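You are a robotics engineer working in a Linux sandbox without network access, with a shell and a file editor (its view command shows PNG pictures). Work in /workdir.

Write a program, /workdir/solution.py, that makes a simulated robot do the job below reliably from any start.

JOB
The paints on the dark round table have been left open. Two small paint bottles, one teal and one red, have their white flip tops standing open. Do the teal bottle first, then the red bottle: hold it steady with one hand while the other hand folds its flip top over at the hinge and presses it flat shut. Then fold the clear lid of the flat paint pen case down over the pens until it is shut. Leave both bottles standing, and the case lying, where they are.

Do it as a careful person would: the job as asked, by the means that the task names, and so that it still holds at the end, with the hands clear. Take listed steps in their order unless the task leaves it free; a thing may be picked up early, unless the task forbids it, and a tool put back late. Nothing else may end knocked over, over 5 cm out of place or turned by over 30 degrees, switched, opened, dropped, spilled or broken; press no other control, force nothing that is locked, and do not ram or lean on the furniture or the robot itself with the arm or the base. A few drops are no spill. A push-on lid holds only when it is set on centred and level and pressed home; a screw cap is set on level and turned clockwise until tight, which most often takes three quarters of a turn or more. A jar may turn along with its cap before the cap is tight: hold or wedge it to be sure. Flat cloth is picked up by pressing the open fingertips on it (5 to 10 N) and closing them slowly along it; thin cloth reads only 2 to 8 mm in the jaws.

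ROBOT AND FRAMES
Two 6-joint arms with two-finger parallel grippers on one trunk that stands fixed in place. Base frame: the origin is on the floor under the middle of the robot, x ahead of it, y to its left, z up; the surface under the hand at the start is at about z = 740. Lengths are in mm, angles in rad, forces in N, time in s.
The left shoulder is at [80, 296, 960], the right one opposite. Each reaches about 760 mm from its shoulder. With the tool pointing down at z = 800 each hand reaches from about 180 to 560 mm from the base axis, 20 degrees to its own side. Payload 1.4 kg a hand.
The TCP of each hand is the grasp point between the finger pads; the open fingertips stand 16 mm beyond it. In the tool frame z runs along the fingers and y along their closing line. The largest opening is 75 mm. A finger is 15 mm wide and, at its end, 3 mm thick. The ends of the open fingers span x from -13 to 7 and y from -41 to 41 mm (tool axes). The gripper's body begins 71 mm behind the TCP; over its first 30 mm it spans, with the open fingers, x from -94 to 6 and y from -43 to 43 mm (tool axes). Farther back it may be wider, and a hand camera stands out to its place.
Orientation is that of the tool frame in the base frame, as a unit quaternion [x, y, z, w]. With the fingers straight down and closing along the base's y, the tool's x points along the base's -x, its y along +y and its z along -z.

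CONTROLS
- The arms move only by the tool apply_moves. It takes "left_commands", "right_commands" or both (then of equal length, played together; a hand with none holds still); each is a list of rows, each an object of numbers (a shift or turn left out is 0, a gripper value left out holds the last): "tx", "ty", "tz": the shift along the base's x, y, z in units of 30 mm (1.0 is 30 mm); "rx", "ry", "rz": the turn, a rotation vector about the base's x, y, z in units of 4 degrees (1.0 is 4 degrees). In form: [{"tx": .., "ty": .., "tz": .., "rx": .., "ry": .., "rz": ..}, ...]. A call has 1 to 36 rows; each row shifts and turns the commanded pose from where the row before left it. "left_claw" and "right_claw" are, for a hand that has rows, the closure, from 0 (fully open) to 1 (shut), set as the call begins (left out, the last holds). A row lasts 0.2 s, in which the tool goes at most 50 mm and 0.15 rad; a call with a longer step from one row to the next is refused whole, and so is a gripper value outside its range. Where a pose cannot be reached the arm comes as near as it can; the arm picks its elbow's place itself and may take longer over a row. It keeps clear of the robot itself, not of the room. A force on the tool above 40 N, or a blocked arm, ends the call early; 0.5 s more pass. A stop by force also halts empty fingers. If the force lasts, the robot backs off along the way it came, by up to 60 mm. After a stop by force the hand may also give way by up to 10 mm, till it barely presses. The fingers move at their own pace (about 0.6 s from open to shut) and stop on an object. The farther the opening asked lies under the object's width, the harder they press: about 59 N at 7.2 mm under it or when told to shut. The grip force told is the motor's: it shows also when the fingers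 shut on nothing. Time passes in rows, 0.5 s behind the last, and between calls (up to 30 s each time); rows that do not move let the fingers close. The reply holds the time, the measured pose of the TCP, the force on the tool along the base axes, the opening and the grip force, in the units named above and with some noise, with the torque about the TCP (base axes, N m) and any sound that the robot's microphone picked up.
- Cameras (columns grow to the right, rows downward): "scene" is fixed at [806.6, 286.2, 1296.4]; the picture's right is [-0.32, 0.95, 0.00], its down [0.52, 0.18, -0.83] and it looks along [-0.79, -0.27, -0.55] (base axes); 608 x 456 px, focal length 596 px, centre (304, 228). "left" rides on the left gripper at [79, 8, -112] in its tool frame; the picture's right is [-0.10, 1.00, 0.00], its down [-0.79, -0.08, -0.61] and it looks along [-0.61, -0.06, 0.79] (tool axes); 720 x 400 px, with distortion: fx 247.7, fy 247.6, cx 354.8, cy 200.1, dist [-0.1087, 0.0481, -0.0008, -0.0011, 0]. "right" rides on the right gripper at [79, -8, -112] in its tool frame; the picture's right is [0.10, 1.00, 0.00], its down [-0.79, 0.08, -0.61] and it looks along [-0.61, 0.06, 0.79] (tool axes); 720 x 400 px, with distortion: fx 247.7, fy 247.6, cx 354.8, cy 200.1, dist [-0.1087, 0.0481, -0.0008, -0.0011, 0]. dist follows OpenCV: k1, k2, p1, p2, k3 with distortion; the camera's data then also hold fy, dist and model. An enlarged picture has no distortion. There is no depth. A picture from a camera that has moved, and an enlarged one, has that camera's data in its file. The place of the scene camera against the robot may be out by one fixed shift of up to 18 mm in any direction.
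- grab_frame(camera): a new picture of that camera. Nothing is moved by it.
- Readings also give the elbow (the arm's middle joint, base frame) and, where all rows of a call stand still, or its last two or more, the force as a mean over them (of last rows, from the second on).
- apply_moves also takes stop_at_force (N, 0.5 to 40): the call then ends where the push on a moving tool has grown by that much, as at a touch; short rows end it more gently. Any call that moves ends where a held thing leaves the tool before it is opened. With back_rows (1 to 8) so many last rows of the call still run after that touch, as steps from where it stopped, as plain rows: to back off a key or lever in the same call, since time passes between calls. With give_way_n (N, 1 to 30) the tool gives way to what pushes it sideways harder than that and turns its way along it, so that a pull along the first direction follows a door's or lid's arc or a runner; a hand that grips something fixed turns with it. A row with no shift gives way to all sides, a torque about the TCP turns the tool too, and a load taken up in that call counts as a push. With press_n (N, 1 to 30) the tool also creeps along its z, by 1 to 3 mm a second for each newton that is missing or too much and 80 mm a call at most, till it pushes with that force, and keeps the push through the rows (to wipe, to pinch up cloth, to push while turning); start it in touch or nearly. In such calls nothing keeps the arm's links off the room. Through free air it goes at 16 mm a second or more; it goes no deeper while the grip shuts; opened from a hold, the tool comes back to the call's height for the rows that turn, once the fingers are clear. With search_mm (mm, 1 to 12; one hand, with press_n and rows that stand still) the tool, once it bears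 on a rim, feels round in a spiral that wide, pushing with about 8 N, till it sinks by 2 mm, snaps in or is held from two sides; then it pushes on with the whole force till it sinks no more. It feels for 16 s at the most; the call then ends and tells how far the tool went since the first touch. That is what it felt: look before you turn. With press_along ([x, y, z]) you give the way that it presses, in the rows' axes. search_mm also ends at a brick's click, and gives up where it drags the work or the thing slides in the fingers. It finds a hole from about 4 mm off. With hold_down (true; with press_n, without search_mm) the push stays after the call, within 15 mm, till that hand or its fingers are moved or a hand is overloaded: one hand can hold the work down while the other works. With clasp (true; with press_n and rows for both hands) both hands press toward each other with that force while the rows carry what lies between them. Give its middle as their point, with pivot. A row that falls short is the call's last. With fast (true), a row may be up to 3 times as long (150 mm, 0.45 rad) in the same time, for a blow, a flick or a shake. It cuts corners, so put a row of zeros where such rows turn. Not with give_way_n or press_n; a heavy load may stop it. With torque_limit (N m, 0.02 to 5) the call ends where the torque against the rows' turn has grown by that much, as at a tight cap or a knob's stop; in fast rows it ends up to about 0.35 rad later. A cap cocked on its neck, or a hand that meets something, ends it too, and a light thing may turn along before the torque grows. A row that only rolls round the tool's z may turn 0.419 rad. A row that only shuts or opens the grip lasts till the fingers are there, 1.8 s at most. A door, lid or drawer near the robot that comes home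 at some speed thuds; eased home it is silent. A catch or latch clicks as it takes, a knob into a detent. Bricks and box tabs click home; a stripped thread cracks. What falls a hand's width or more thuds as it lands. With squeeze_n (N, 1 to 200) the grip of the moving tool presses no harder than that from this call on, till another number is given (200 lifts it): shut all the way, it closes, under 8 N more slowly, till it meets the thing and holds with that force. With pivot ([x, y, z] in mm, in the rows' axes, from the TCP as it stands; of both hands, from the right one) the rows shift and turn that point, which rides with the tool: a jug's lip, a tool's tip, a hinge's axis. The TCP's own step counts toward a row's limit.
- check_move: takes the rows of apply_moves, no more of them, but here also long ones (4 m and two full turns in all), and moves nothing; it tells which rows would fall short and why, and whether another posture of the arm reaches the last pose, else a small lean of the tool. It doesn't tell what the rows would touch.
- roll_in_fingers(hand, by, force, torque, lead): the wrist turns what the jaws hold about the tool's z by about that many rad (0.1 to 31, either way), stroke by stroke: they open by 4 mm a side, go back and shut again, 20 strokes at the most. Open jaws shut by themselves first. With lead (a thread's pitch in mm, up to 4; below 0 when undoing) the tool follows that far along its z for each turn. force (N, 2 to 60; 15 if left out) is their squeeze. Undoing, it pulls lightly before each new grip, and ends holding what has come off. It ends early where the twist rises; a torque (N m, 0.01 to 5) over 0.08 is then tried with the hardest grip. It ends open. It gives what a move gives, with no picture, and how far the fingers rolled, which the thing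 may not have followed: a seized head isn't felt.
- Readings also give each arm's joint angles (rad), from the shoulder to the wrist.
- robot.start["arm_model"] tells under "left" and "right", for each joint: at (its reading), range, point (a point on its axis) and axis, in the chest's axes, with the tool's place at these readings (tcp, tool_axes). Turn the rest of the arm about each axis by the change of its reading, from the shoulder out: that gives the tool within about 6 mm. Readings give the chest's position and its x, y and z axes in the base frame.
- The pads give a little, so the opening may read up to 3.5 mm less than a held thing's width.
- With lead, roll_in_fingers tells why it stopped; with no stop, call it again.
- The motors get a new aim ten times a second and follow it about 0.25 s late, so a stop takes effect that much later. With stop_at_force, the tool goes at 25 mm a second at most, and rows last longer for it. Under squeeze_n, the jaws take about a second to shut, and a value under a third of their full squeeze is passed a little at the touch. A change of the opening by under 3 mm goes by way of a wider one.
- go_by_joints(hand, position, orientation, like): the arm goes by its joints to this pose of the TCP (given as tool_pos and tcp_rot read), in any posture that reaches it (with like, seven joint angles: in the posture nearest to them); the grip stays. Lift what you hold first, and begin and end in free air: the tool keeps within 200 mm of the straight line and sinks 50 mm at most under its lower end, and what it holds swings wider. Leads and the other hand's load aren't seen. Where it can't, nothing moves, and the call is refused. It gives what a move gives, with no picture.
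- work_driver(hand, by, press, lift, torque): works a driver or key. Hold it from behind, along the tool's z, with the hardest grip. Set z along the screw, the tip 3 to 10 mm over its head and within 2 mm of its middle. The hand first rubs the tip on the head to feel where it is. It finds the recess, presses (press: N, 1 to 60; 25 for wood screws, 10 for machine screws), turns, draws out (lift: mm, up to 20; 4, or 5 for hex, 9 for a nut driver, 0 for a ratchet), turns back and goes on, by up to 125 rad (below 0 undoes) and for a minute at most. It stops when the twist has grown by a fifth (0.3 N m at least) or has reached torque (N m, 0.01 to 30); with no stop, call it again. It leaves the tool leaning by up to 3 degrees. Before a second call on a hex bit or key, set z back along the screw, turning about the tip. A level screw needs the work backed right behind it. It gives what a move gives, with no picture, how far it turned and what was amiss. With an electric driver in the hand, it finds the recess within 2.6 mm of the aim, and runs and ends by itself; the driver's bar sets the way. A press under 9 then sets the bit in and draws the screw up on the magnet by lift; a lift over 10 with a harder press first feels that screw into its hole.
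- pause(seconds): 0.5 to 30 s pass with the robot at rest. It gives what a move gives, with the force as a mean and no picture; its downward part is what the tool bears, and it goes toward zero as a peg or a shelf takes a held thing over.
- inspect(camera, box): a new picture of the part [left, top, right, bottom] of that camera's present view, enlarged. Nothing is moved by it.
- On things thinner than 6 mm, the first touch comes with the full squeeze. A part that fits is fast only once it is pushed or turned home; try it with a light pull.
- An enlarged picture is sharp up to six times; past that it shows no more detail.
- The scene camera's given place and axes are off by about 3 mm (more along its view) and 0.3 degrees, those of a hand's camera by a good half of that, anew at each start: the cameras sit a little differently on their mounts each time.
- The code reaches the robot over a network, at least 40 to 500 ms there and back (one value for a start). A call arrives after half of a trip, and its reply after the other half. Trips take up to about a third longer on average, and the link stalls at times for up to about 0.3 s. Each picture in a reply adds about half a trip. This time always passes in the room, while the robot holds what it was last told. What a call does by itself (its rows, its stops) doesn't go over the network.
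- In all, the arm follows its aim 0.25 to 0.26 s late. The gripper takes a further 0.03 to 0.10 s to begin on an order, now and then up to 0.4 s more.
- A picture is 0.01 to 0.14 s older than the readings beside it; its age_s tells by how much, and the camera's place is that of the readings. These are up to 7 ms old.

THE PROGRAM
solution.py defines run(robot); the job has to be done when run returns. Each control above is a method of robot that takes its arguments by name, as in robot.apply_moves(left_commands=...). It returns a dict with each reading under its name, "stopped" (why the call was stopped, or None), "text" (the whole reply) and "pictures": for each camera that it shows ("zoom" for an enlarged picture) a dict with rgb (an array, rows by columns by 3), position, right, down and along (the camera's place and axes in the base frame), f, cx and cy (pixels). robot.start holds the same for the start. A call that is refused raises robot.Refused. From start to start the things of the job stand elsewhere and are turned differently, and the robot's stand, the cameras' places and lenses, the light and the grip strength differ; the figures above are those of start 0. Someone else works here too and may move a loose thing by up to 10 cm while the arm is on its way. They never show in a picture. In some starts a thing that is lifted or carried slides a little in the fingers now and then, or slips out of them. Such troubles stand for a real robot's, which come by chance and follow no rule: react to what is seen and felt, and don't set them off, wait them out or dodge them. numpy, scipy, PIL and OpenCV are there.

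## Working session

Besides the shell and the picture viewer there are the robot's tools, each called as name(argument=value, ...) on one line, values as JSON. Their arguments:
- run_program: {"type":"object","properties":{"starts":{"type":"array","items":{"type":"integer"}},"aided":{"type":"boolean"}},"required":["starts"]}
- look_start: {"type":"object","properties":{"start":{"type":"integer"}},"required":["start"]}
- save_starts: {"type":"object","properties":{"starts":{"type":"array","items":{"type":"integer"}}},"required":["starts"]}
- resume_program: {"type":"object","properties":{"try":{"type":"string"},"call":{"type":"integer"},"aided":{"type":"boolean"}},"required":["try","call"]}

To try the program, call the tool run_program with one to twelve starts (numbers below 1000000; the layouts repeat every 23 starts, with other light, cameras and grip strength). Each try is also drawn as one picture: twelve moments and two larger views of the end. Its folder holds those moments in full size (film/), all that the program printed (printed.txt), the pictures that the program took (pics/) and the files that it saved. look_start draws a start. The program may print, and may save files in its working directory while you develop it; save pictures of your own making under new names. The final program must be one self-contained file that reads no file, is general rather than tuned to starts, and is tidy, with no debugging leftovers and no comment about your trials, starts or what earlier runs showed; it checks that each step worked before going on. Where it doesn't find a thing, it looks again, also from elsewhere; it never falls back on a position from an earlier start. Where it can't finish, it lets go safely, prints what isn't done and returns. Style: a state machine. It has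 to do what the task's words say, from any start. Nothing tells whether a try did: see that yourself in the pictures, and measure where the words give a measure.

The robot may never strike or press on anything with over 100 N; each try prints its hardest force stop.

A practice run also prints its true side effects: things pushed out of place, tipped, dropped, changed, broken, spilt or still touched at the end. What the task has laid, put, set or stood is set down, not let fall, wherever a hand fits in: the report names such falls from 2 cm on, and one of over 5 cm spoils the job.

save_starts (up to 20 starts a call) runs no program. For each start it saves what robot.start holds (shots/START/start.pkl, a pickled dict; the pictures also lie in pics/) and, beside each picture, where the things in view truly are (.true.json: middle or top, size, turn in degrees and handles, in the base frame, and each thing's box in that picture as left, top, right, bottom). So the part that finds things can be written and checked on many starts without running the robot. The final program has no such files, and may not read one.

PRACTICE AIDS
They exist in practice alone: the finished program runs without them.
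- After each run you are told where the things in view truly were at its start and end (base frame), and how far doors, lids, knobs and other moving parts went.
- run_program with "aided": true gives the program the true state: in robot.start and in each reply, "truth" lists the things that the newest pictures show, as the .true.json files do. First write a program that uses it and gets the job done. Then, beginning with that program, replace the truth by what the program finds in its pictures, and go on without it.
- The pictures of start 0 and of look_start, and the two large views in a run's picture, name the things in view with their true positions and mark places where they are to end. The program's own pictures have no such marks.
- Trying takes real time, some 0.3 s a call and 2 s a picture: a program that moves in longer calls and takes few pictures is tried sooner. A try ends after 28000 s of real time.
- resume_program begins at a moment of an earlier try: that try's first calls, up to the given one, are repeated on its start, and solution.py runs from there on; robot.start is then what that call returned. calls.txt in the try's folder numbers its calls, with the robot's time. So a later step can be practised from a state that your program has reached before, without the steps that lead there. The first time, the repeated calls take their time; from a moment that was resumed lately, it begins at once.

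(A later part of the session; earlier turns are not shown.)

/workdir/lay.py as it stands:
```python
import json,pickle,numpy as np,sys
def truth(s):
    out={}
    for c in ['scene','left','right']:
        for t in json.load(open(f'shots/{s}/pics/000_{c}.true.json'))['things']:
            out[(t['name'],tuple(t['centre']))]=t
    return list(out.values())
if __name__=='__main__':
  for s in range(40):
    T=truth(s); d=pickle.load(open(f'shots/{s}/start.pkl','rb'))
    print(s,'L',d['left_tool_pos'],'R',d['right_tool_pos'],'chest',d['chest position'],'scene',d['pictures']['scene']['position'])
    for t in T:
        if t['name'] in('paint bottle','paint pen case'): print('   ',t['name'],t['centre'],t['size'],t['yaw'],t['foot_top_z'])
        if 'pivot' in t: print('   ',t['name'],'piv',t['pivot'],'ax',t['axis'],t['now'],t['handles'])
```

View /workdir/m1.png

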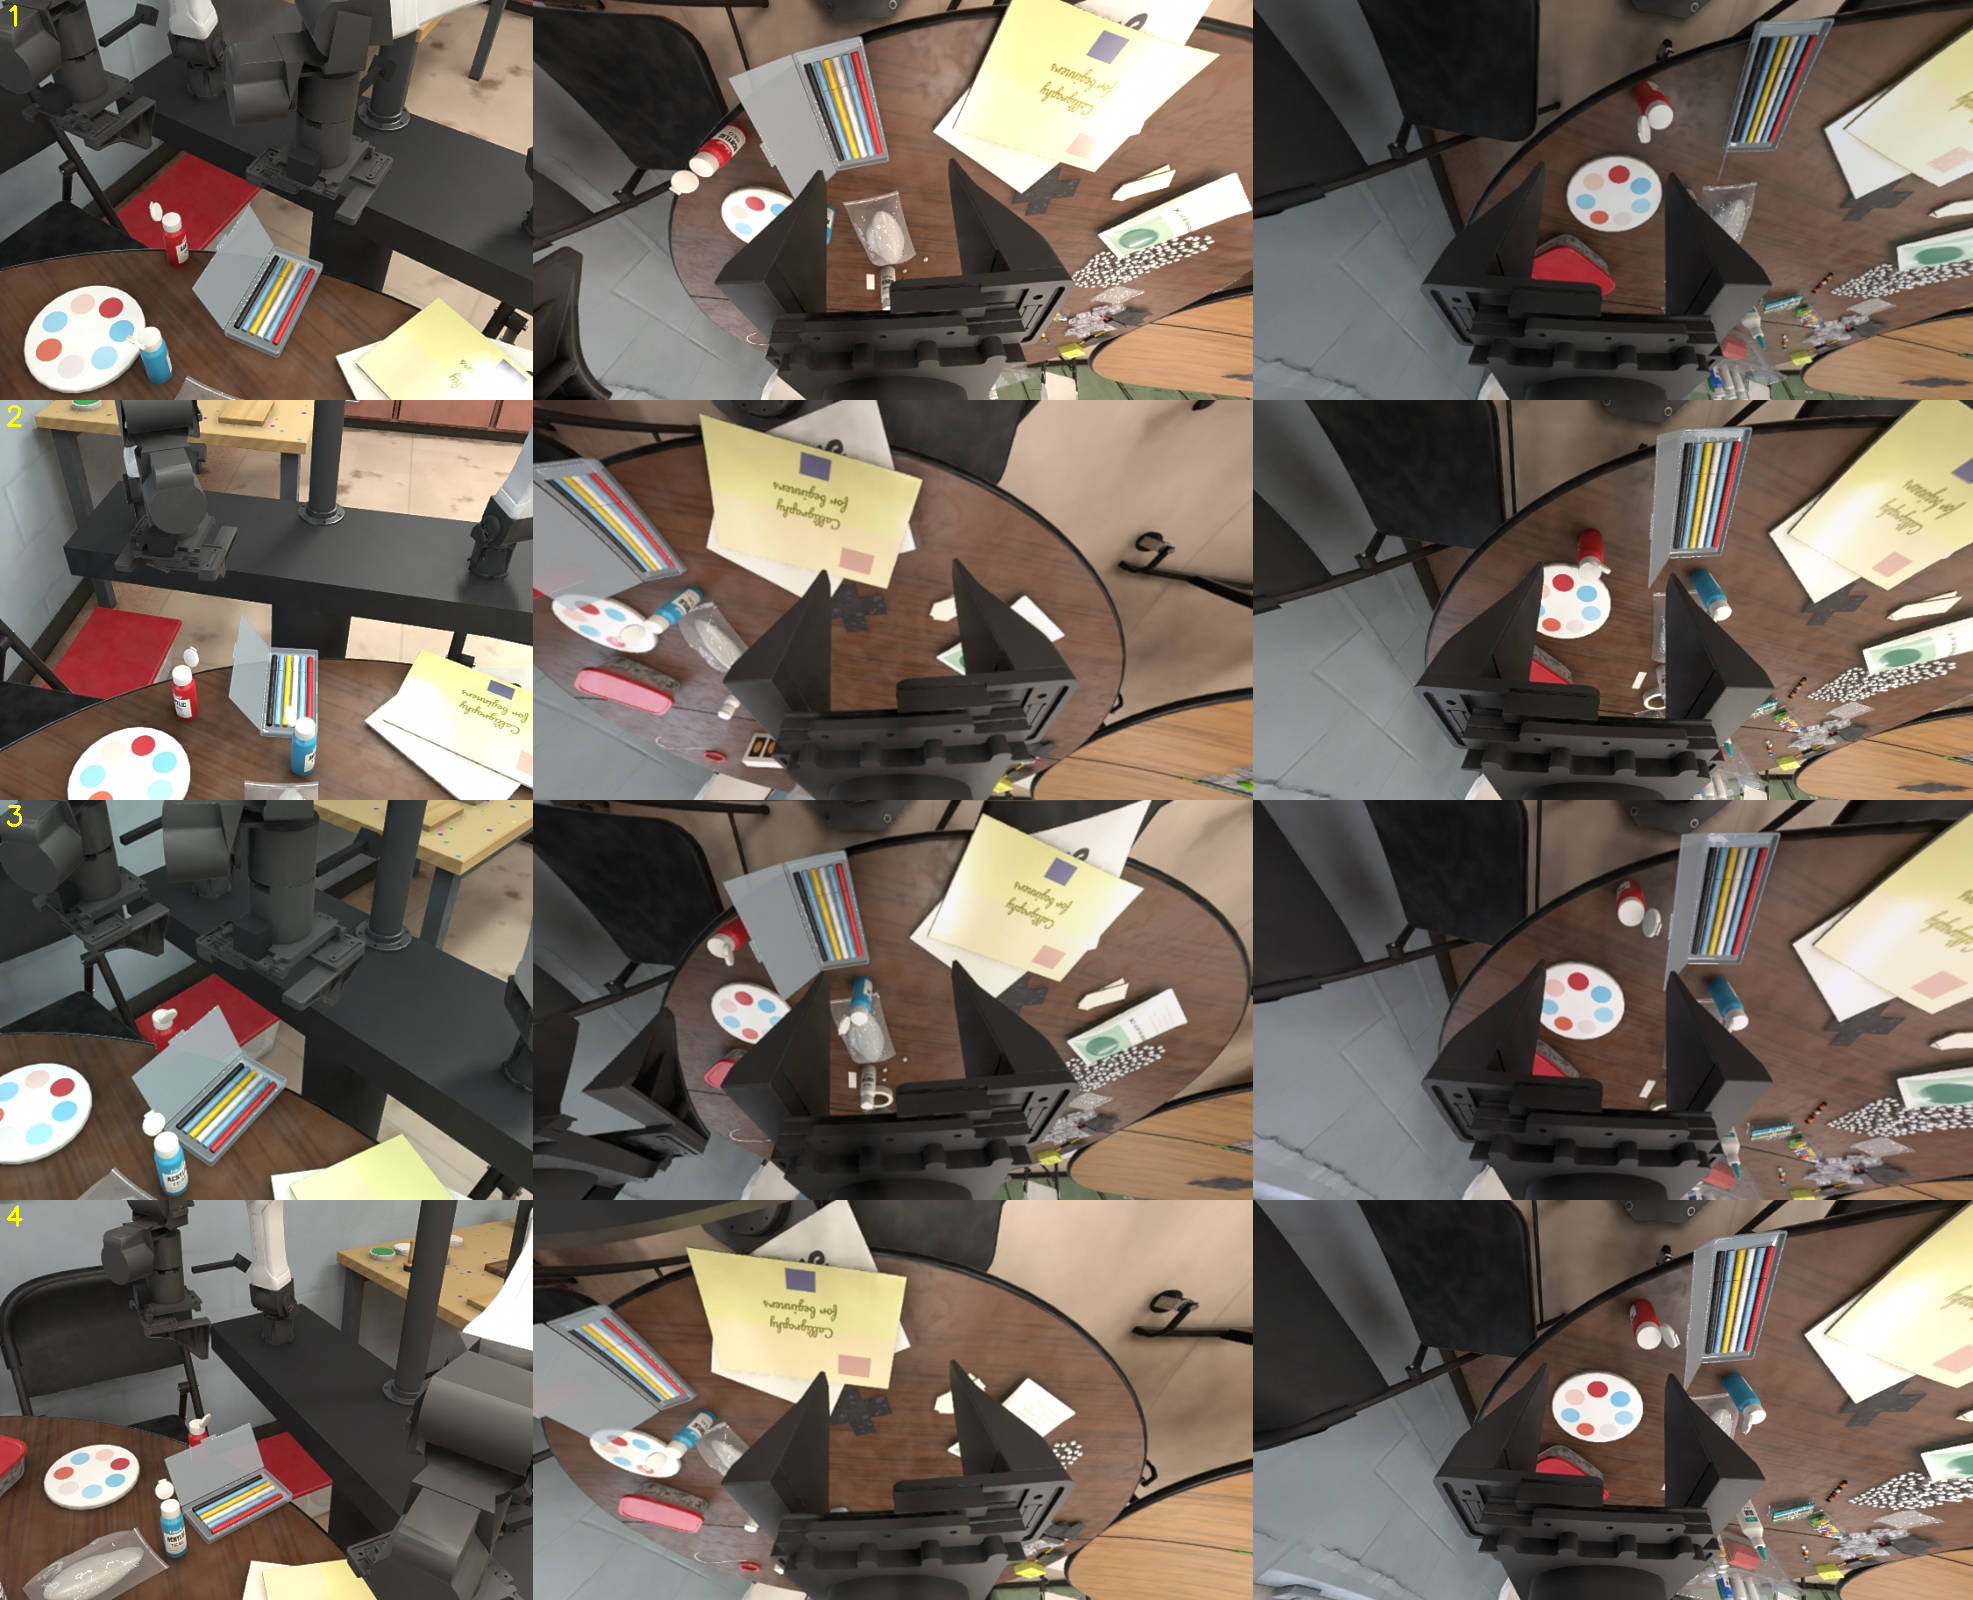

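View /workdir/m2.png

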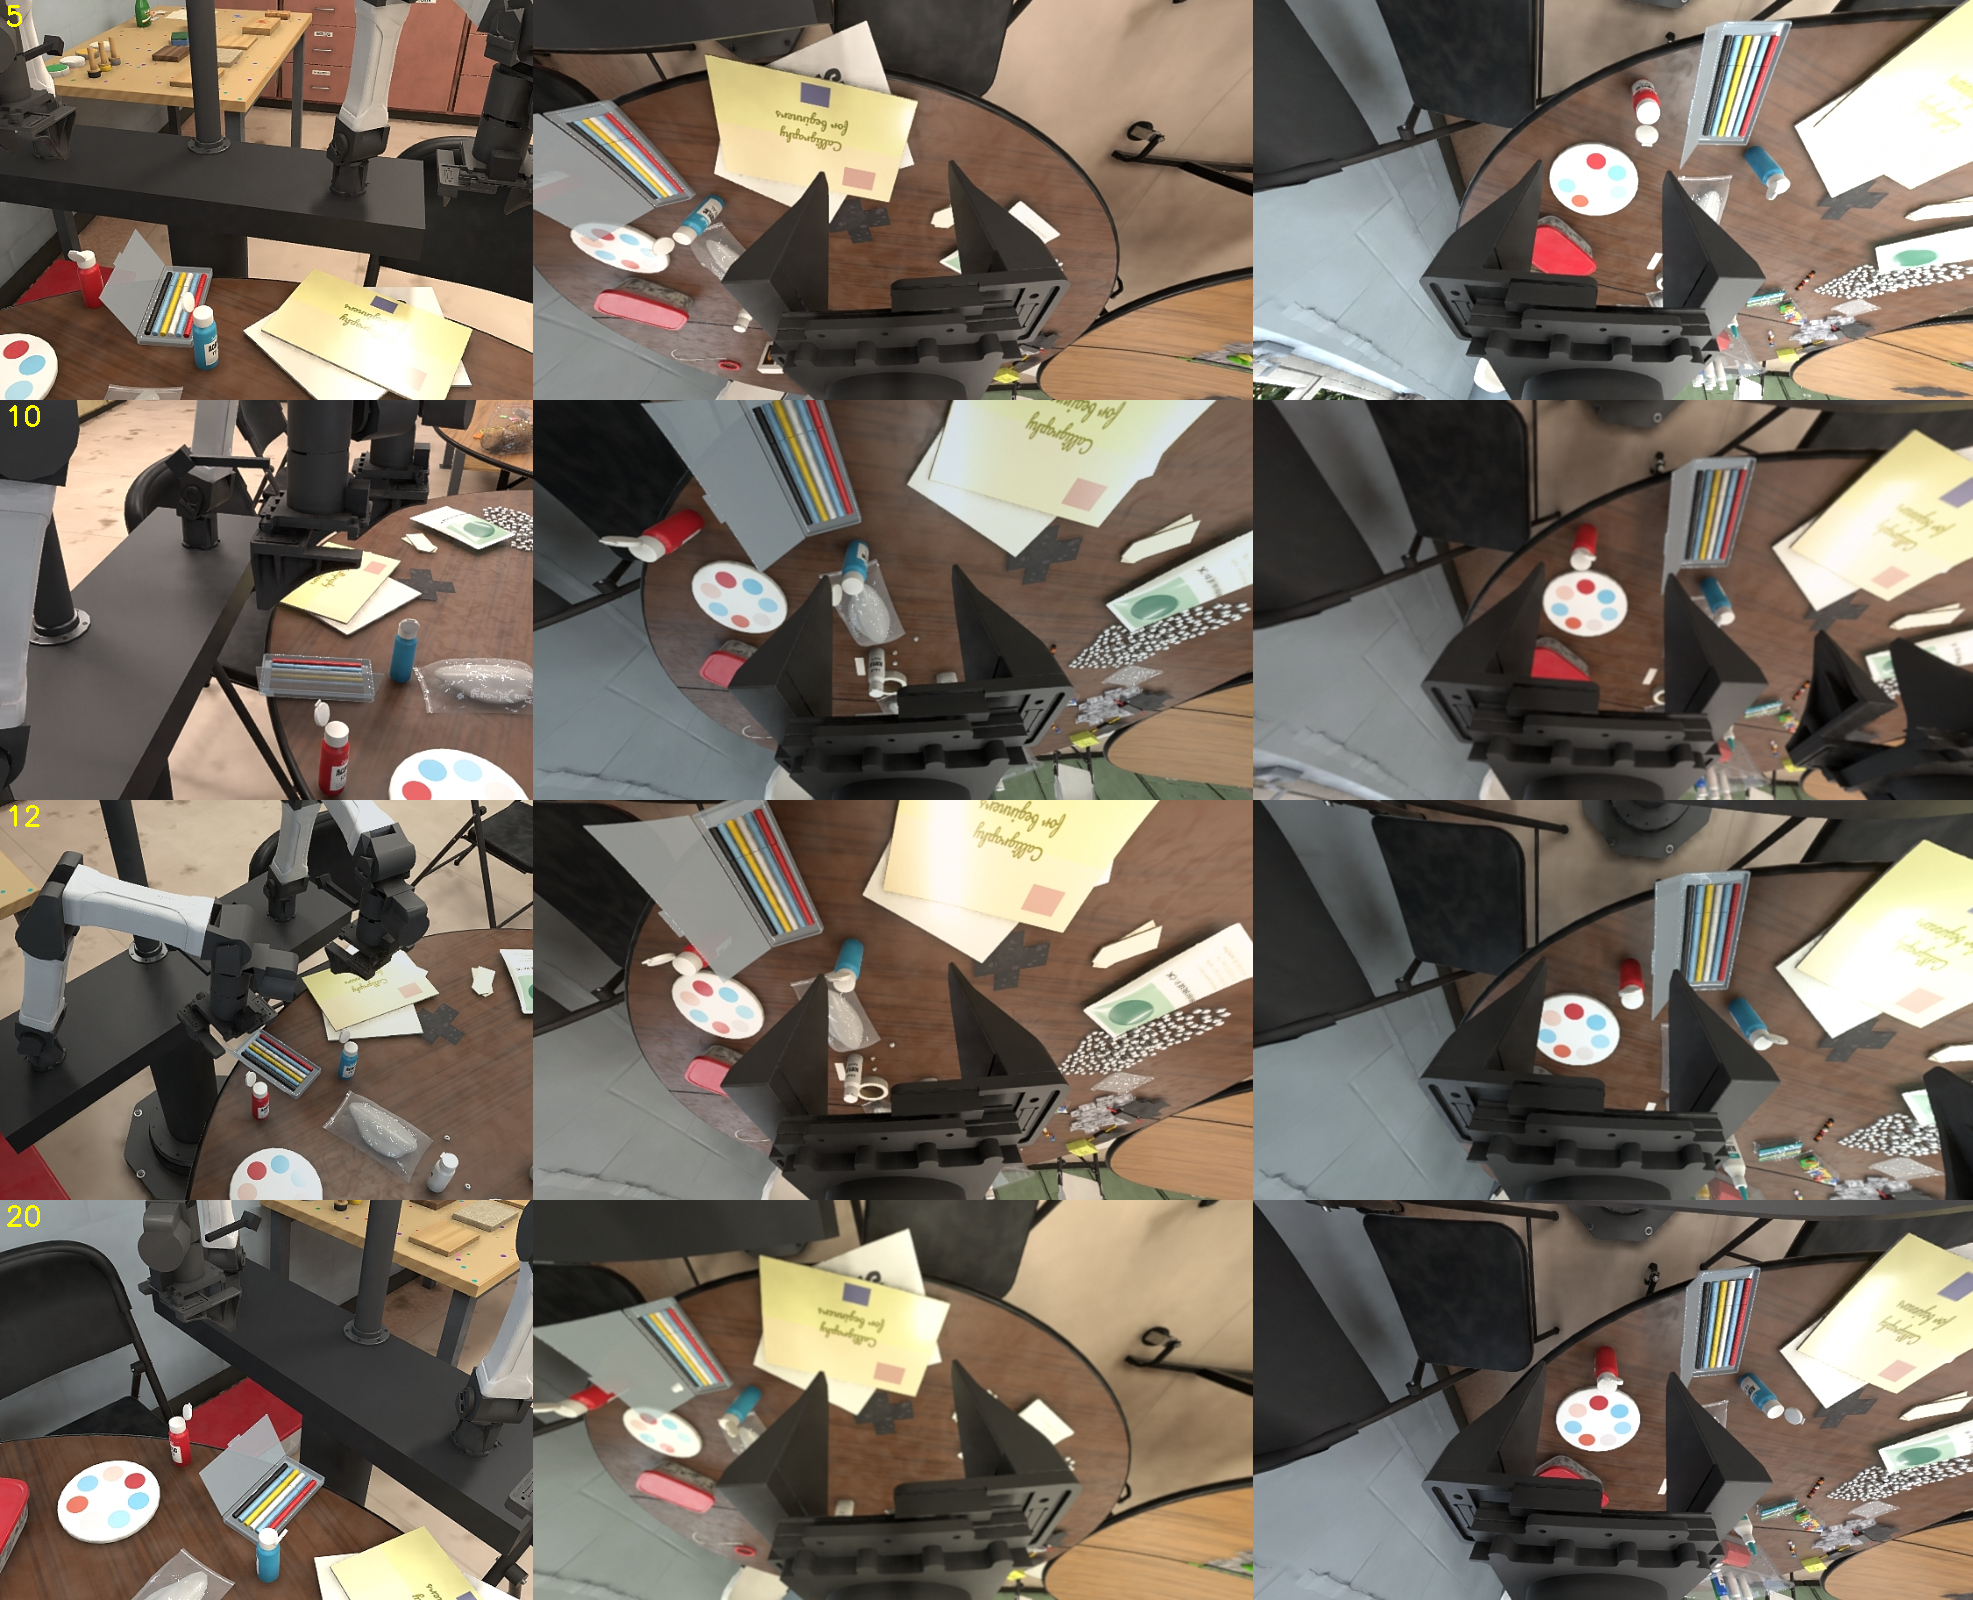

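```bash
cd /workdir
cat > camerr.py <<'E'
import json,pickle,numpy as np,cv2
from scipy.spatial.transform import Rotation as Ro
from scipy.optimize import least_squares
def proj(p,P,R=None,t=None):
    R0=np.array([p['right'],p['down'],p['along']]).T
    R=R0 if R is None else R; t=p['position'] if t is None else t
    c=(P-t)@R
    x=c[:,0]/c[:,2];y=c[:,1]/c[:,2]
    if 'dist' in p:
        k1,k2,p1,p2,k3=p['dist'];r2=x*x+y*y;g=1+k1*r2+k2*r2*r2
        x,y=x*g+2*p1*x*y+p2*(r2+2*x*x),y*g+p1*(r2+2*y*y)+2*p2*x*y
    return np.c_[p['f']*x+p['cx'],p.get('fy',p['f'])*y+p['cy']]
def corners(t):
    s=np.array(t['size'])/2
    C=np.array([[a,b,c] for a in(-1,1) for b in(-1,1) for c in(-1,1)])*s
    return Ro.from_euler('z',t['yaw'],degrees=True).apply(C)+t['centre']
if __name__=='__main__':
  for s in range(24):
    d=pickle.load(open(f'shots/{s}/start.pkl','rb'))
    for c in['left','right']:
        p=d['pictures'][c]
        T=[t for t in json.load(open(f'shots/{s}/pics/000_{c}.true.json'))['things'] if 'box' in t and t['name'] in('paint pen','paint pen case','paint bottle','lettering booklet','alphabet pad') and t['box'][0]>0 and t['box'][2]<720 and t['box'][1]>0]
        if len(T)<4: continue
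        R0=np.array([p['right'],p['down'],p['along']]).T
        def res(x):
            R=Ro.from_rotvec(x[:3]).as_matrix()@R0;t=p['position']+x[3:]
            o=[]
            for th in T:
                u=proj(p,corners(th),R,t);o+=list(np.r_[u.min(0),u.max(0)]-th['box'])
            return np.r_[o,x[3:]*0.02]
        r=least_squares(res,np.zeros(6),loss='soft_l1')
        tcp=np.array(d[c+'_tool_pos']);dt=Ro.from_rotvec(r.x[:3]).apply(tcp-p['position'])+p['position']+r.x[3:]-tcp
        print(s,c,len(T),'rot',np.degrees(r.x[:3]).round(1),'camshift',r.x[3:].round(1),'tcp',dt.round(1),'rms',np.sqrt(np.mean(r.fun**2)).round(1),'f',p['f'])
E
python3 camerr.py
cat > solution.py <<'E'
import time, pickle, numpy as np, cv2
def run(robot):
    print([a for a in dir(robot) if not a.startswith('_')])
    t=time.time()
    r=robot.apply_moves(left_commands=[{"tz":1.0}]*2)
    print(time.time()-t, r['text'], list(r.keys()), list(r['pictures'].keys()))
    for i in range(3):
        r=robot.apply_moves(left_commands=[{"tz":0.0}]*2)
        print(r['time'], r['left_tool_pos'], r['left_tcp_rot'], r['left_wrist_force'])
    for i in range(6):
        r=robot.apply_moves(left_commands=[{"tx":0.1}])
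        print(r['time'], r['left_tool_pos'], r['left_tcp_rot'], r['left_wrist_force'])
    t=time.time()
    r=robot.check_move(left_commands=[{"ty":-1.0}]*12)
    print(time.time()-t, r)
    r=robot.check_move(left_commands=[{"tx":1.0}]*20)
    print(time.time()-t, r)
    t=time.time()
    r=robot.inspect(camera='scene',box=[320,0,560,260])
    print(time.time()-t, r['text'], {k:(v if k!='rgb' else v.shape) for k,v in r['pictures']['zoom'].items()})
    r=robot.inspect(camera='right',box=[330,100,430,200])
    print(time.time()-t, r['text'], {k:(v if k!='rgb' else v.shape) for k,v in r['pictures']['zoom'].items()})
    r=robot.grab_frame(camera='right')
    print(time.time()-t, r['text'], list(r.keys()))
    r=robot.pause(seconds=0.5)
    print(r['text'])
E
```

```text
0 left 10 rot [ 2.8 -1.6  0.2] camshift [-19.3 -30.3  10.7] tcp [-16.1 -24.7  12.7] rms 11.2 f 247.7
0 right 10 rot [5.3 4.3 2.2] camshift [ 40.8 -44.7  -4.3] tcp [ 31.6 -31.3  -8.6] rms 6.9 f 247.7
1 left 10 rot [ 8.4 -0.5  3.1] camshift [  6.1 -51.1  12.8] tcp [  7.1 -30.5  13.7] rms 9.8 f 247.7
1 right 10 rot [7.4 2.6 4.8] camshift [ 33.1 -38.4 -20.1] tcp [ 26.4 -17.4 -21.3] rms 11.3 f 247.7
2 left 9 rot [-3.4  3.7  2.5] camshift [18.9  2.6  9. ] tcp [11.7 -0.9  4.6] rms 10.7 f 247.7
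2 right 10 rot [8.3 5.2 4.4] camshift [ 42.5 -46.2  -9.9] tcp [ 30.5 -23.8 -13.6] rms 6.3 f 247.7
3 left 11 rot [ 0.3 -1.9  5.2] camshift [-9.6 -4.7 -5.2] tcp [-5.3  3.1 -2.6] rms 9.4 f 247.7
3 right 10 rot [3.1 5.5 5.1] camshift [ 37.8 -46.1  -9.7] tcp [ 25.5 -33.2 -16. ] rms 7.5 f 247.7
4 left 10 rot [-1.2  1.2 -4.8] camshift [ 1.6 16.3 13.4] tcp [-1.5  7.3 12. ] rms 9.3 f 247.7
4 right 10 rot [6.9 4.5 1.1] camshift [ 40.4 -50.5 -16.7] tcp [ 31.  -35.2 -20.5] rms 7.3 f 247.7
5 left 9 rot [-1.1  1.6 -0.1] camshift [ 3.5  5.8 12. ] tcp [ 0.3  3.6 10.1] rms 9.6 f 247.7
5 right 9 rot [5.5 1.4 5. ] camshift [ 36.8 -43.2 -20.3] tcp [ 32.6 -25.7 -20.5] rms 7.5 f 247.7
6 left 10 rot [ 6.9 -4.4  1. ] camshift [-25.9 -38.7  -1.4] tcp [-17.4 -24.2   4.7] rms 10.6 f 247.7
6 right 10 rot [7.8 8.8 5.1] camshift [ 53.3 -68.4   5. ] tcp [ 33.7 -46.3  -3.3] rms 6.1 f 247.7
7 left 10 rot [ 4.8 -3.5  0.9] camshift [-19.2 -14.1  -4.2] tcp [-12.6  -3.7   0.4] rms 11.4 f 247.7
7 right 10 rot [10.5  3.7  2.4] camshift [ 41.5 -50.8 -20.4] tcp [ 33.3 -26.5 -21.3] rms 7.0 f 247.7
8 left 9 rot [ 3.5 -2.   0.5] camshift [ -9.7 -20.2   6.8] tcp [ -5.7 -12.7   9.3] rms 12.6 f 247.7
8 right 10 rot [ 6.5 -0.5  6. ] camshift [ 22.8 -37.4 -14.2] tcp [ 21.8 -16.6 -11.5] rms 6.0 f 247.7
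9 left 10 rot [ 2.  -0.7  3.6] camshift [  7.2 -33.1  12.9] tcp [  8.9 -24.2  13.7] rms 10.0 f 247.7
9 right 10 rot [6. 7. 5.] camshift [ 53.6 -56.2 -23.9] tcp [ 37.8 -37.9 -30.9] rms 7.7 f 247.7
10 left 5 rot [ 8.3 -6.8  5.7] camshift [-49.8 -60.8  23.4] tcp [-37.3 -36.7  33.7] rms 9.9 f 247.7
10 right 10 rot [4.3 3.6 3.2] camshift [ 39.9 -42.7  -8. ] tcp [ 31.9 -29.9 -11.5] rms 6.0 f 247.7
11 left 11 rot [-2.6  1.5 -3.4] camshift [ 1.9 17.5  6.2] tcp [-1.8  7.9  4.6] rms 7.9 f 247.7
11 right 10 rot [9.8 4.2 3.1] camshift [ 46.9 -51.2 -29. ] tcp [ 37.5 -27.9 -30.8] rms 6.9 f 247.7
12 left 9 rot [ 5.7 -7.   2.2] camshift [-46.8 -39.7   5.6] tcp [-33.8 -25.8  16.1] rms 10.9 f 247.7
12 right 10 rot [ 3.7 12.5  3.9] camshift [ 75.5 -70.   -1.5] tcp [ 48.1 -57.8 -15. ] rms 5.8 f 247.7
13 left 10 rot [ 4.3 -0.7 -0.3] camshift [ -4.7 -32.7  17.7] tcp [ -3.3 -24.7  18.2] rms 10.0 f 247.7
13 right 10 rot [2.  2.2 5.8] camshift [ 28.  -33.1 -15.3] tcp [ 22.3 -21.4 -17.7] rms 8.1 f 247.7
14 left 10 rot [ 1.4 -4.7  3.3] camshift [-16.3 -33.    0.6] tcp [ -6.9 -25.8   7.1] rms 11.4 f 247.7
14 right 10 rot [9.  4.5 4.7] camshift [ 48.7 -59.  -27.4] tcp [ 38.2 -34.9 -30. ] rms 6.5 f 247.7
15 left 9 rot [ 1.8  2.1 -1.3] camshift [ 2.5  4.2 16.2] tcp [-1.8  5.9 13.3] rms 9.4 f 247.7
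15 right 10 rot [5.9 2.9 7.3] camshift [ 35.1 -42.5  -5.9] tcp [ 26.9 -21.2  -7.7] rms 6.3 f 247.7
16 left 10 rot [ 6.2 -3.1  1.9] camshift [-18.3 -38.1   2.4] tcp [-12.3 -23.5   6.5] rms 10.6 f 247.7
16 right 9 rot [10.7  5.9  2.6] camshift [ 48.7 -55.7 -36.6] tcp [ 35.9 -30.8 -40.3] rms 8.1 f 247.7
17 left 9 rot [-0.7  0.2  4.7] camshift [5.4 3.5 6.2] tcp [5.3 8.5 6. ] rms 9.4 f 247.7
17 right 10 rot [-1.9  2.   4.3] camshift [ 28.  -27.9   2.6] tcp [ 23.3 -26.1  -0.4] rms 8.0 f 247.7
18 left 7 rot [ 1.3  0.3 -0.9] camshift [ 1.3 11.8  9.2] tcp [ 0.7 13.   8.7] rms 11.6 f 247.7
18 right 9 rot [4.5 5.2 2.6] camshift [ 37.8 -44.9 -21.1] tcp [ 26.7 -32.5 -26.7] rms 7.0 f 247.7
19 left 9 rot [ 3.3 -6.3  4. ] camshift [-29.1 -20.8 -12.3] tcp [-17.2  -8.8  -3.1] rms 12.9 f 247.7
19 right 10 rot [6.3 7.4 4.4] camshift [ 63.3 -59.4 -16.2] tcp [ 46.8 -41.1 -23.3] rms 5.8 f 247.7
20 left 11 rot [-3.7  0.4  0.6] camshift [4.4 8.1 1.9] tcp [3.7 1.6 1.9] rms 8.2 f 247.7
20 right 10 rot [7.9 6.8 0.3] camshift [ 43.3 -46.8  -2.9] tcp [ 29.5 -30.5  -9.1] rms 5.9 f 247.7
21 left 10 rot [ 7.1  1.  -0.8] camshift [ -7.2 -17.5   8.1] tcp [-9.1 -4.8  6.6] rms 11.1 f 247.7
21 right 10 rot [8.7 6.3 5. ] camshift [ 57.  -54.3 -39.2] tcp [ 42.6 -30.6 -43.9] rms 8.7 f 247.7
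22 left 7 rot [ 1.8 -0.8 -0.1] camshift [-4.2  8.2  8. ] tcp [-2.6 11.5  9. ] rms 11.3 f 247.7
22 right 10 rot [5.4 5.2 6.2] camshift [ 42.2 -49.2  -8.3] tcp [ 29.6 -30.4 -13.2] rms 6.3 f 247.7
23 left 10 rot [10.4 10.  -0.5] camshift [ 57.7 -80.2  28.7] tcp [ 37.1 -59.3  16.7] rms 7.9 f 247.7
23 right 10 rot [6.2 4.3 2.9] camshift [ 48.1 -51.5 -15. ] tcp [ 38.7 -35.2 -18.8] rms 6.8 f 247.7
```

run_program(starts=[0], aided=true)

```text
start 0: the program ran to its end; ended at 13 s after 16 calls; force stops 0; side effects: none; picture: runs/003_start0/film.png
truly, at the start (base frame, mm): paint bottle middle [430.0, 150.0, 788.0], turned 180.0 degrees; paint bottle flip top middle [430.0, 130.0, 850.0], turned to 110.0 degrees (shut 0.0, open 150.0); paint bottle middle [321.0, 9.0, 789.0], turned -124.0 degrees; paint bottle flip top middle [338.0, -2.0, 850.0], turned to 110.0 degrees (shut 0.0, open 150.0); paint pen case lid middle [314.0, 46.0, 793.0], turned to 119.9 degrees (shut 0.0, open 170.0); paint pen middle [300.0, 139.0, 749.0], turned -172.0 degrees; paint pen middle [309.0, 80.0, 749.0], turned -172.0 degrees; paint pen middle [302.0, 127.0, 749.0], turned -172.0 degrees; paint pen middle [307.0, 92.0, 749.0], turned -172.0 degrees; paint pen middle [304.0, 116.0, 749.0], turned -172.0 degrees; paint pen middle [306.0, 104.0, 749.0], turned -172.0 degrees; alphabet pad middle [337.0, 361.0, 747.0], turned -127.0 degrees; paint pen case middle [305.0, 110.0, 747.0], turned -172.0 degrees; lettering booklet middle [297.0, 411.0, 752.0], turned -109.0 degrees; stencil pad middle [281.0, 452.0, 742.0], turned -167.0 degrees; paint palette middle [505.0, -79.0, 746.0], turned 180.0 degrees
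truly, at the end (base frame, mm): paint bottle middle [430.0, 150.0, 788.0], turned 180.0 degrees; paint bottle flip top middle [430.0, 130.0, 850.0], turned to 110.0 degrees (shut 0.0, open 150.0); paint bottle middle [321.0, 9.0, 789.0], turned -124.0 degrees; paint bottle flip top middle [338.0, -2.0, 850.0], turned to 110.0 degrees (shut 0.0, open 150.0); paint pen case lid middle [314.0, 46.0, 793.0], turned to 119.9 degrees (shut 0.0, open 170.0); paint pen middle [309.0, 80.0, 749.0], turned -172.0 degrees; paint pen middle [307.0, 92.0, 749.0], turned -172.0 degrees; paint pen middle [306.0, 104.0, 749.0], turned -172.0 degrees; paint pen middle [304.0, 116.0, 749.0], turned -172.0 degrees; paint pen case middle [305.0, 110.0, 747.0], turned -172.0 degrees; paint pen middle [302.0, 127.0, 749.0], turned -172.0 degrees; paint pen middle [300.0, 139.0, 749.0], turned -172.0 degrees; alphabet pad middle [337.0, 361.0, 747.0], turned -127.0 degrees; paint palette middle [505.0, -79.0, 746.0], turned 180.0 degrees; lettering booklet middle [297.0, 411.0, 752.0], turned -109.0 degrees; stencil pad middle [281.0, 452.0, 742.0], turned -167.0 degrees
truly, parts that move: paint bottle flip top turns from 0 (shut) to 150 (open) degrees: 110 at the start, 110 to 110 on the way, 110 at the end; paint bottle flip top turns from 0 (shut) to 150 (open) degrees: 110 at the start, 110 to 110 on the way, 110 at the end; paint pen case lid turns from 0 (shut) to 170 (open) degrees: 119.9 at the start, 119.9 to 119.9 on the way, 119.9 at the end
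entre': [305.0, 110.0, 747.0], 'size': [170.0, 85.0, 15.0], 'yaw': -172.0, 'tilt': 0, 'foot_top_z': [740.0, 755.0]}, {'name': 'paint pen', 'centre': [302.0, 127.0, 749.0], 'size': [140.0, 11.0, 10.0], 'yaw': -172.0, 'tilt': 0, 'foot_top_z': [744.0, 754.0]}, {'name': 'paint pen', 'centre': [300.0, 139.0, 749.0], 'size': [140.0, 11.0, 10.0], 'yaw': -172.0, 'tilt': 0, 'foot_top_z': [744.0, 754.0]}, {'name': 'alphabet pad', 'centre': [337.0, 361.0, 747.0], 'size': [210.0, 160.0, 5.0], 'yaw': -127.0, 'tilt': 0, 'foot_top_z': [745.0, 750.0]}, {'name': 'paint palette', 'centre': [505.0, -79.0, 746.0], 'size': [166.0, 162.0, 12.0], 'yaw': 180.0, 'tilt': 0, 'foot_top_z': [740.0, 752.0]}, {'name': 'lettering booklet', 'centre': [297.0, 411.0, 752.0], 'size': [270.0, 170.0, 5.0], 'yaw': -109.0, 'tilt': 0, 'foot_top_z': [750.0, 755.0]}, {'name': 'stencil pad', 'centre': [281.0, 452.0, 742.0], 'size': [200.0, 170.0, 5.0], 'yaw': -167.0, 'tilt': 0, 'foot_top_z': [740.0, 745.0]}], 'pictures': {}}
1.7808256149291992 1.75 times; it has an f, cx and cy of its own {'position': array([ 806.6,  286.2, 1296.4]), 'right': array([-0.3196,  0.9475,  0.    ]), 'down': array([ 0.5247,  0.177 , -0.8327]), 'along': array([-0.789 , -0.2661, -0.5538]), 'f': 1045.2, 'cx': 74.8, 'cy': 399.9, 'age_s': 0.022, 'rgb': (456, 608, 3)}
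3.8499040603637695 3.88 times; it has an f, cx and cy of its own {'position': array([ 192.6,  -29.1, 1088.8]), 'right': array([-0.0993,  0.995 ,  0.01  ]), 'down': array([0.787 , 0.0723, 0.6127]), 'along': array([ 0.6089,  0.0686, -0.7903]), 'f': 962.0, 'cx': 258.6, 'cy': 398.8, 'age_s': 0.028, 'rgb': (399, 720, 3)}
6.176589012145996 taken ['stopped', 'text', 'taken', 'truth', 'pictures']
time: 12.6
left_tool_pos: [327.9, 235.5, 1031.4]
left_tcp_rot: [-0.001, 1.0, -0.005, 0.004]
left_wrist_force: [-3.8, -0.2, -1.9]
left_mean force: [-3.66, -0.01, -1.91]
left_torque: [0.01, 0.02, 0.0]
left_finger_gap: 75.0
left_gripper_force: 0.0
left_joint angles: [0.199, 0.187, 0.0, 1.414, 1.529, 1.562, 0.201]
left_elbow: [125.9, 282.5, 1219.7]
right_tool_pos: [271.5, -21.2, 975.7]
right_tcp_rot: [-0.001, 1.0, 0.004, -0.001]
right_wrist_force: [0.1, -0.8, -0.1]
right_mean force: [0.12, 0.13, -0.18]
right_torque: [-0.02, 0.01, 0.02]
right_finger_gap: 75.1
right_gripper_force: 0.1
right_joint angles: [0.826, 0.41, 0.0, 1.347, 1.381, 1.564, 0.824]
right_elbow: [144.5, -210.5, 1200.6]
chest position: [-0.2, -0.1, 960.0]
chest axes: [[1.0, 0.0, 0.0], [0.0, 1.0, 0.0], [0.0, 0.0, 1.0]]
```

```bash
cd /workdir; ls runs/003_start0 runs/003_start0/pics | head -70; cut -c1-420 runs/003_start0/printed.txt | head -60; cat runs/003_start0/calls.txt | cut -c1-200
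```

```text
runs/003_start0:
calls.txt
film
film.png
pics
printed.txt
solution.py

runs/003_start0/pics:
000_left.json
000_left.png
000_right.json
000_right.png
000_scene.json
000_scene.png
014_zoom.json
014_zoom.png
016_zoom.json
016_zoom.png
017_right.json
017_right.png
['Refused', 'start']
2.7254462242126465 time: 1.1
left_tool_pos: [315.6, 235.6, 1032.2]
left_tcp_rot: [0.0, 1.0, -0.005, 0.003]
left_wrist_force: [-1.3, 0.3, -0.5]
left_torque: [-0.01, -0.03, -0.05]
left_finger_gap: 75.0
left_gripper_force: 0.1
left_joint angles: [0.206, 0.143, 0.0, 1.463, 1.529, 1.562, 0.206]
left_elbow: [116.3, 287.7, 1222.3]
right_tool_pos: [271.6, -21.2, 975.7]
right_tcp_rot: [-0.001, 1.0, 0.004, -0.001]
right_wrist_force: [0.0, 0.5, -0.6]
right_torque: [0.01, 0.01, -0.02]
right_finger_gap: 75.1
right_gripper_force: 0.0
right_joint angles: [0.826, 0.41, 0.0, 1.347, 1.381, 1.564, 0.824]
right_elbow: [144.5, -210.5, 1200.6]
left joints allow a turn about the tool's z of: [0.0, -1.92]
chest position: [-0.2, -0.1, 960.0]
chest axes: [[1.0, 0.0, 0.0], [0.0, 1.0, 0.0], [0.0, 0.0, 1.0]] ['stopped', 'text', 'time', 'left_tool_pos', 'left_tcp_rot', 'left_wrist_force', 'left_torque', 'left_finger_gap', 'left_gripper_force', 'left_joint angles', 'left_elbow', 'right_tool_pos', 'right_tcp_rot', 'right_wrist_force', 'right_torque', 'right_finger_gap', 'right_gripper_force', 'right_joint angles', 'right_elbow', "left joints allow a turn about 
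2.4 [315.7, 235.3, 1032.2] [0.001, 1.0, -0.005, 0.003] [-1.6, 1.4, -1.2]
3.5 [315.7, 235.2, 1032.2] [0.001, 1.0, -0.005, 0.003] [-1.0, 1.6, -1.3]
4.6 [315.7, 235.2, 1032.2] [0.001, 1.0, -0.005, 0.003] [-2.0, 1.1, -1.7]
5.5 [316.8, 235.6, 1032.3] [0.0, 1.0, -0.005, 0.003] [-4.7, 0.9, -3.7]
6.5 [320.7, 235.5, 1032.3] [-0.001, 1.0, -0.005, 0.003] [-1.7, -0.3, -1.8]
7.4 [320.7, 235.3, 1032.3] [-0.001, 1.0, -0.005, 0.003] [-2.8, 0.2, -1.7]
8.3 [323.7, 235.2, 1031.9] [-0.001, 1.0, -0.005, 0.004] [-3.7, -0.5, -2.8]
9.2 [325.8, 235.0, 1031.2] [0.0, 1.0, -0.005, 0.004] [0.3, -0.4, -0.3]
10.1 [327.8, 235.5, 1031.3] [-0.001, 1.0, -0.005, 0.004] [-4.9, 0.0, -3.3]
0.6441056728363037 {'stopped': None, 'text': 'left hand would fall short: row 2, 4, 6, 7, 8, 9, 10, 11, 12 (row 2: joint 4 at its end (1 is at the shoulder); short by 30.0 mm and 0.0 rad; no clear posture reaches the last pose from here)', 'left hand would fall short': 'row 2, 4, 6, 7, 8, 9, 10, 11, 12 (row 2: joint 4 at its end (1 is at the shoulder); short by 30.0 mm and 0.0 rad; no clear posture reaches the last p
1.443518877029419 {'stopped': None, 'text': 'left hand would fall short: row 1, 2, 3, 4, 5, 6, 7, 8, 9, 10, 11, 12, 13, 14, 15, 16, 17, 18, 19, 20 (row 1: joint 4 at its end (1 is at the shoulder); short by 30.0 mm and 0.0 rad; no clear posture reaches the last pose from here)', 'left hand would fall short': 'row 1, 2, 3, 4, 5, 6, 7, 8, 9, 10, 11, 12, 13, 14, 15, 16, 17, 18, 19, 20 (row 1: joint 4 at its end (1 is at
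1.7808256149291992 1.75 times; it has an f, cx and cy of its own {'position': array([ 806.6,  286.2, 1296.4]), 'right': array([-0.3196,  0.9475,  0.    ]), 'down': array([ 0.5247,  0.177 , -0.8327]), 'along': array([-0.789 , -0.2661, -0.5538]), 'f': 1045.2, 'cx': 74.8, 'cy': 399.9, 'age_s': 0.022, 'rgb': (456, 608, 3)}
3.8499040603637695 3.88 times; it has an f, cx and cy of its own {'position': array([ 192.6,  -29.1, 1088.8]), 'right': array([-0.0993,  0.995 ,  0.01  ]), 'down': array([0.787 , 0.0723, 0.6127]), 'along': array([ 0.6089,  0.0686, -0.7903]), 'f': 962.0, 'cx': 258.6, 'cy': 398.8, 'age_s': 0.028, 'rgb': (399, 720, 3)}
6.176589012145996 taken ['stopped', 'text', 'taken', 'truth', 'pictures']
time: 12.6
left_tool_pos: [327.9, 235.5, 1031.4]
left_tcp_rot: [-0.001, 1.0, -0.005, 0.004]
left_wrist_force: [-3.8, -0.2, -1.9]
left_mean force: [-3.66, -0.01, -1.91]
left_torque: [0.01, 0.02, 0.0]
left_finger_gap: 75.0
left_gripper_force: 0.0
left_joint angles: [0.199, 0.187, 0.0, 1.414, 1.529, 1.562, 0.201]
left_elbow: [125.9, 282.5, 1219.7]
right_tool_pos: [271.5, -21.2, 975.7]
right_tcp_rot: [-0.001, 1.0, 0.004, -0.001]
right_wrist_force: [0.1, -0.8, -0.1]
right_mean force: [0.12, 0.13, -0.18]
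right_torque: [-0.02, 0.01, 0.02]
right_finger_gap: 75.1
right_gripper_force: 0.1
right_joint angles: [0.826, 0.41, 0.0, 1.347, 1.381, 1.564, 0.824]
right_elbow: [144.5, -210.5, 1200.6]
chest position: [-0.2, -0.1, 960.0]
chest axes: [[1.0, 0.0, 0.0], [0.0, 1.0, 0.0], [0.0, 0.0, 1.0]]
1 1.1 s apply_moves
2 2.4 s apply_moves
3 3.5 s apply_moves
4 4.6 s apply_moves
5 5.5 s apply_moves
6 6.5 s apply_moves
7 7.4 s apply_moves
8 8.3 s apply_moves
9 9.2 s apply_moves
10 10.1 s apply_moves
11 10.3 s check_move
12 10.5 s check_move
13 10.7 s inspect
14 10.9 s inspect
15 11.3 s grab_frame
16 12.6 s pause
```

```bash
cd /workdir; mkdir -p dev; cat > dev/lib0.py <<'E'
import time, pickle, math
import numpy as np, cv2
from scipy.spatial.transform import Rotation as Ro
def rv(v): return Ro.from_rotvec(v).as_matrix()
def logr(R): return Ro.from_matrix(R).as_rotvec()
DOWN=np.diag([-1.,1,-1])
class Kin:
    def __init__(s,start,side):
        m=start['arm_model'][side]; idx=[0,1,3,4,5,6]
        C=np.array(start['chest axes']).T; c=np.array(start['chest position'])
        s.at=np.array(m['at'])[idx]; s.rng=np.array(m['range'])[idx]
        s.pt=np.array(m['point'])[idx]@C.T+c; s.ax=np.array(m['axis'])[idx]@C.T
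        s.ax/=np.linalg.norm(s.ax,axis=1)[:,None]
        s.tcp=C@np.array(m['tcp'])+c; s.R=Ro.from_matrix(C@np.array(m['tool_axes']).T).as_matrix()
    def fk(s,q):
        R=np.eye(3);t=np.zeros(3);P=[];A=[]
        for i in range(6):
            P.append(R@s.pt[i]+t);A.append(R@s.ax[i])
            r=rv(s.ax[i]*(q[i]-s.at[i])); t=t+R@(s.pt[i]-r@s.pt[i]); R=R@r
        return R@s.tcp+t,R@s.R,np.array(P),np.array(A)
    def ik(s,p,R,q0,n=60):
        q=np.array(q0,float)
        for i in range(n):
            pp,RR,P,A=s.fk(q)
            e=np.r_[(p-pp)/200,logr(R@RR.T)]
            if np.linalg.norm(e)<1e-4: break
            J=np.vstack([np.cross(A,pp-P).T/200,A.T])
            d=J.T@np.linalg.solve(J@J.T+1e-3*np.eye(6),e)
            d*=min(1,0.4/np.abs(d).max())
            q=np.clip(q+d,s.rng[:,0],s.rng[:,1])
        return q,np.linalg.norm(e)
class Bot:
    def __init__(s,robot):
        s.r=robot; s.last=robot.start
        s.cmd={h:s.pose(h) for h in('left','right')}
    def pose(s,h):
        return np.array(s.last[h+'_tool_pos']),Ro.from_quat(s.last[h+'_tcp_rot']).as_matrix()
    def q(s,h): return np.array(s.last[h+'_joint angles'])[[0,1,3,4,5,6]]
    def move(s,h,p=None,R=None,step=20,claw=None,still=0,**kw):
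        p0,R0=s.cmd[h]; p=p0 if p is None else np.array(p,float); R=R0 if R is None else R
        w=logr(R@R0.T); n=int(max(1,math.ceil(np.linalg.norm(p-p0)/step),math.ceil(np.linalg.norm(w)/0.1)))
        d=(p-p0)/n/30; w=np.degrees(w)/n/4
        rows=[dict(tx=d[0],ty=d[1],tz=d[2],rx=w[0],ry=w[1],rz=w[2])]*n+[dict(tx=0.)]*still
        if claw is not None: kw[h+'_claw']=claw
        for i in range(0,len(rows),36):
            s.last=s.r.apply_moves(**{h+'_commands':rows[i:i+36]},**kw)
            if s.last['stopped']: print('STOP',s.last['stopped'])
        s.cmd[h]=(p,R)
        a,b=s.pose(h)
        print(h,'t',s.last['time'],'cmd',p.round(1),'err',(a-p).round(1),np.degrees(logr(b@R.T)).round(1),'F',s.last[h+'_wrist_force'],'gap',s.last[h+'_finger_gap'],[ (k,v) for k,v in s.last.items() if 'sound' in k or 'hear' in k])
        return s.last
    def shot(s,cam,name,box=None):
        r=s.r.inspect(camera=cam,box=box) if box is not None else s.r.grab_frame(camera=cam)
        p=r['pictures']['zoom' if box is not None else cam]
        pickle.dump(dict(pic=p,state={k:v for k,v in s.last.items() if k not in('pictures','text','arm_model')},cam=cam,truth=r.get('truth')),open(name+'.pkl','wb'))
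        return p
def proj(p,P):
    c=(np.atleast_2d(P)-p['position'])@np.array([p['right'],p['down'],p['along']]).T
    x=c[:,0]/c[:,2];y=c[:,1]/c[:,2]
    if 'dist' in p:
        k1,k2,p1,p2,k3=p['dist'];r2=x*x+y*y;g=1+k1*r2+k2*r2*r2
        x,y=x*g+2*p1*x*y+p2*(r2+2*x*x),y*g+p1*(r2+2*y*y)+2*p2*x*y
    return np.c_[p['f']*x+p['cx'],p.get('fy',p['f'])*y+p['cy']]
E
cat > dev/t1.py <<'E'
def run(robot):
    b=Bot(robot)
    sc=robot.start['pictures']['scene']
    b.move('left',[300,420,980])
    def look(name):
        p,R=b.pose('right'); c=proj(sc,p+R@[-20,0,-90])[0]
        b.shot('scene',name,[max(0,int(c[0]-130)),max(0,int(c[1]-100)),min(608,int(c[0]+130)),min(456,int(c[1]+100))])
    b.move('right',[380,-40,900],claw=0)
    look('g0')
    b.move('right',R=rv([0,0,1.5])@DOWN); look('g1')
    b.move('right',claw=1,still=4); look('g2')
    b.shot('right','closed')
    b.shot('right','closedz',[300,130,420,230])
    b.move('right',R=rv([0,0,0.3])@DOWN); look('g3')
E
cat dev/lib0.py dev/t1.py > solution.py; python3 - <<'E'
import pickle,numpy as np
exec(open('/workdir/dev/lib0.py').read())
for s in range(23):
    d=pickle.load(open(f'/workdir/shots/{s}/start.pkl','rb'));p=d['pictures']['scene']
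    print(s,p['position'],p['f'],proj(p,[[380,-40,900],[380,-40,1100]]).round(), d['arm_model']['left']['point'][0],d['arm_model']['right']['point'][0])
E
```

```text
0 [ 806.6  286.2 1296.4] 596.0 [[144. 273.]
 [111.  96.]] [60.0, 300.0, -40.9] [60.0, -300.0, -40.9]
1 [ 708.3  255.1 1443.2] 626.4 [[246. 284.]
 [231. 141.]] [60.0, 300.0, -40.9] [60.0, -300.0, -40.9]
2 [ 852.7   92.9 1438.7] 626.4 [[281. 296.]
 [275. 152.]] [60.0, 300.0, -40.9] [60.0, -300.0, -40.9]
3 [ 602.2  369.6 1381.3] 625.6 [[179. 279.]
 [146. 115.]] [60.0, 300.0, -40.9] [60.0, -300.0, -40.9]
4 [ 567.7  633.1 1417. ] 626.4 [[197. 262.]
 [181. 127.]] [60.0, 300.0, -40.9] [60.0, -300.0, -40.9]
5 [ 879.3  336.9 1337.9] 591.7 [[101. 285.]
 [ 66. 131.]] [60.0, 300.0, -40.9] [60.0, -300.0, -40.9]
6 [ 703.9 -193.3 1411.3] 626.4 [[235. 327.]
 [213. 174.]] [60.0, 300.0, -40.9] [60.0, -300.0, -40.9]
7 [ 796.2  254.9 1282.3] 593.0 [[236. 271.]
 [222.  90.]] [60.0, 300.0, -40.9] [60.0, -300.0, -40.9]
8 [ 690.3  270.1 1408.6] 556.7 [[230. 279.]
 [210. 141.]] [60.0, 300.0, -40.9] [60.0, -300.0, -40.9]
9 [ 651.3  514.2 1761.7] 626.4 [[236. 257.]
 [224. 177.]] [60.0, 300.0, -40.9] [60.0, -300.0, -40.9]
10 [ 380.8 -539.3 1296.5] 626.4 [[420. 306.]
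 [444. 117.]] [60.0, 300.0, -40.9] [60.0, -300.0, -40.9]
11 [ 701.1  520.7 1462.2] 626.4 [[194. 259.]
 [174. 128.]] [60.0, 300.0, -40.9] [60.0, -300.0, -40.9]
12 [ 757.3 -382.8 1722.9] 626.4 [[304. 315.]
 [304. 233.]] [60.0, 300.0, -40.9] [60.0, -300.0, -40.9]
13 [ 749.9   21.5 1416.7] 590.8 [[245. 326.]
 [228. 183.]] [60.0, 300.0, -40.9] [60.0, -300.0, -40.9]
14 [ 613.4 -370.2 1406.6] 626.4 [[346. 305.]
 [358. 149.]] [60.0, 300.0, -40.9] [60.0, -300.0, -40.9]
15 [ 889.5  135.6 1396.2] 577.5 [[165. 291.]
 [136. 149.]] [60.0, 300.0, -40.9] [60.0, -300.0, -40.9]
16 [ 929.6 -231.2 1707. ] 626.4 [[299. 300.]
 [298. 212.]] [60.0, 300.0, -40.9] [60.0, -300.0, -40.9]
17 [ 696.6  442.4 1538.2] 626.4 [[185. 273.]
 [161. 156.]] [60.0, 300.0, -40.9] [60.0, -300.0, -40.9]
18 [ 634.6  583.4 1486.2] 626.4 [[187. 256.]
 [167. 132.]] [60.0, 300.0, -40.9] [60.0, -300.0, -40.9]
19 [ 671.8 -508.2 1769.7] 626.4 [[341. 276.]
 [348. 199.]] [60.0, 300.0, -40.9] [60.0, -300.0, -40.9]
20 [ 699.1  515.7 1486.3] 626.4 [[194. 242.]
 [174. 116.]] [60.0, 300.0, -40.9] [60.0, -300.0, -40.9]
21 [ 762.3 -239.3 1372.6] 626.4 [[317. 323.]
 [320. 155.]] [60.0, 300.0, -40.9] [60.0, -300.0, -40.9]
22 [ 933.8   46.3 1337.1] 546.3 [[204. 284.]
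 [185. 138.]] [60.0, 300.0, -40.9] [60.0, -300.0, -40.9]
```

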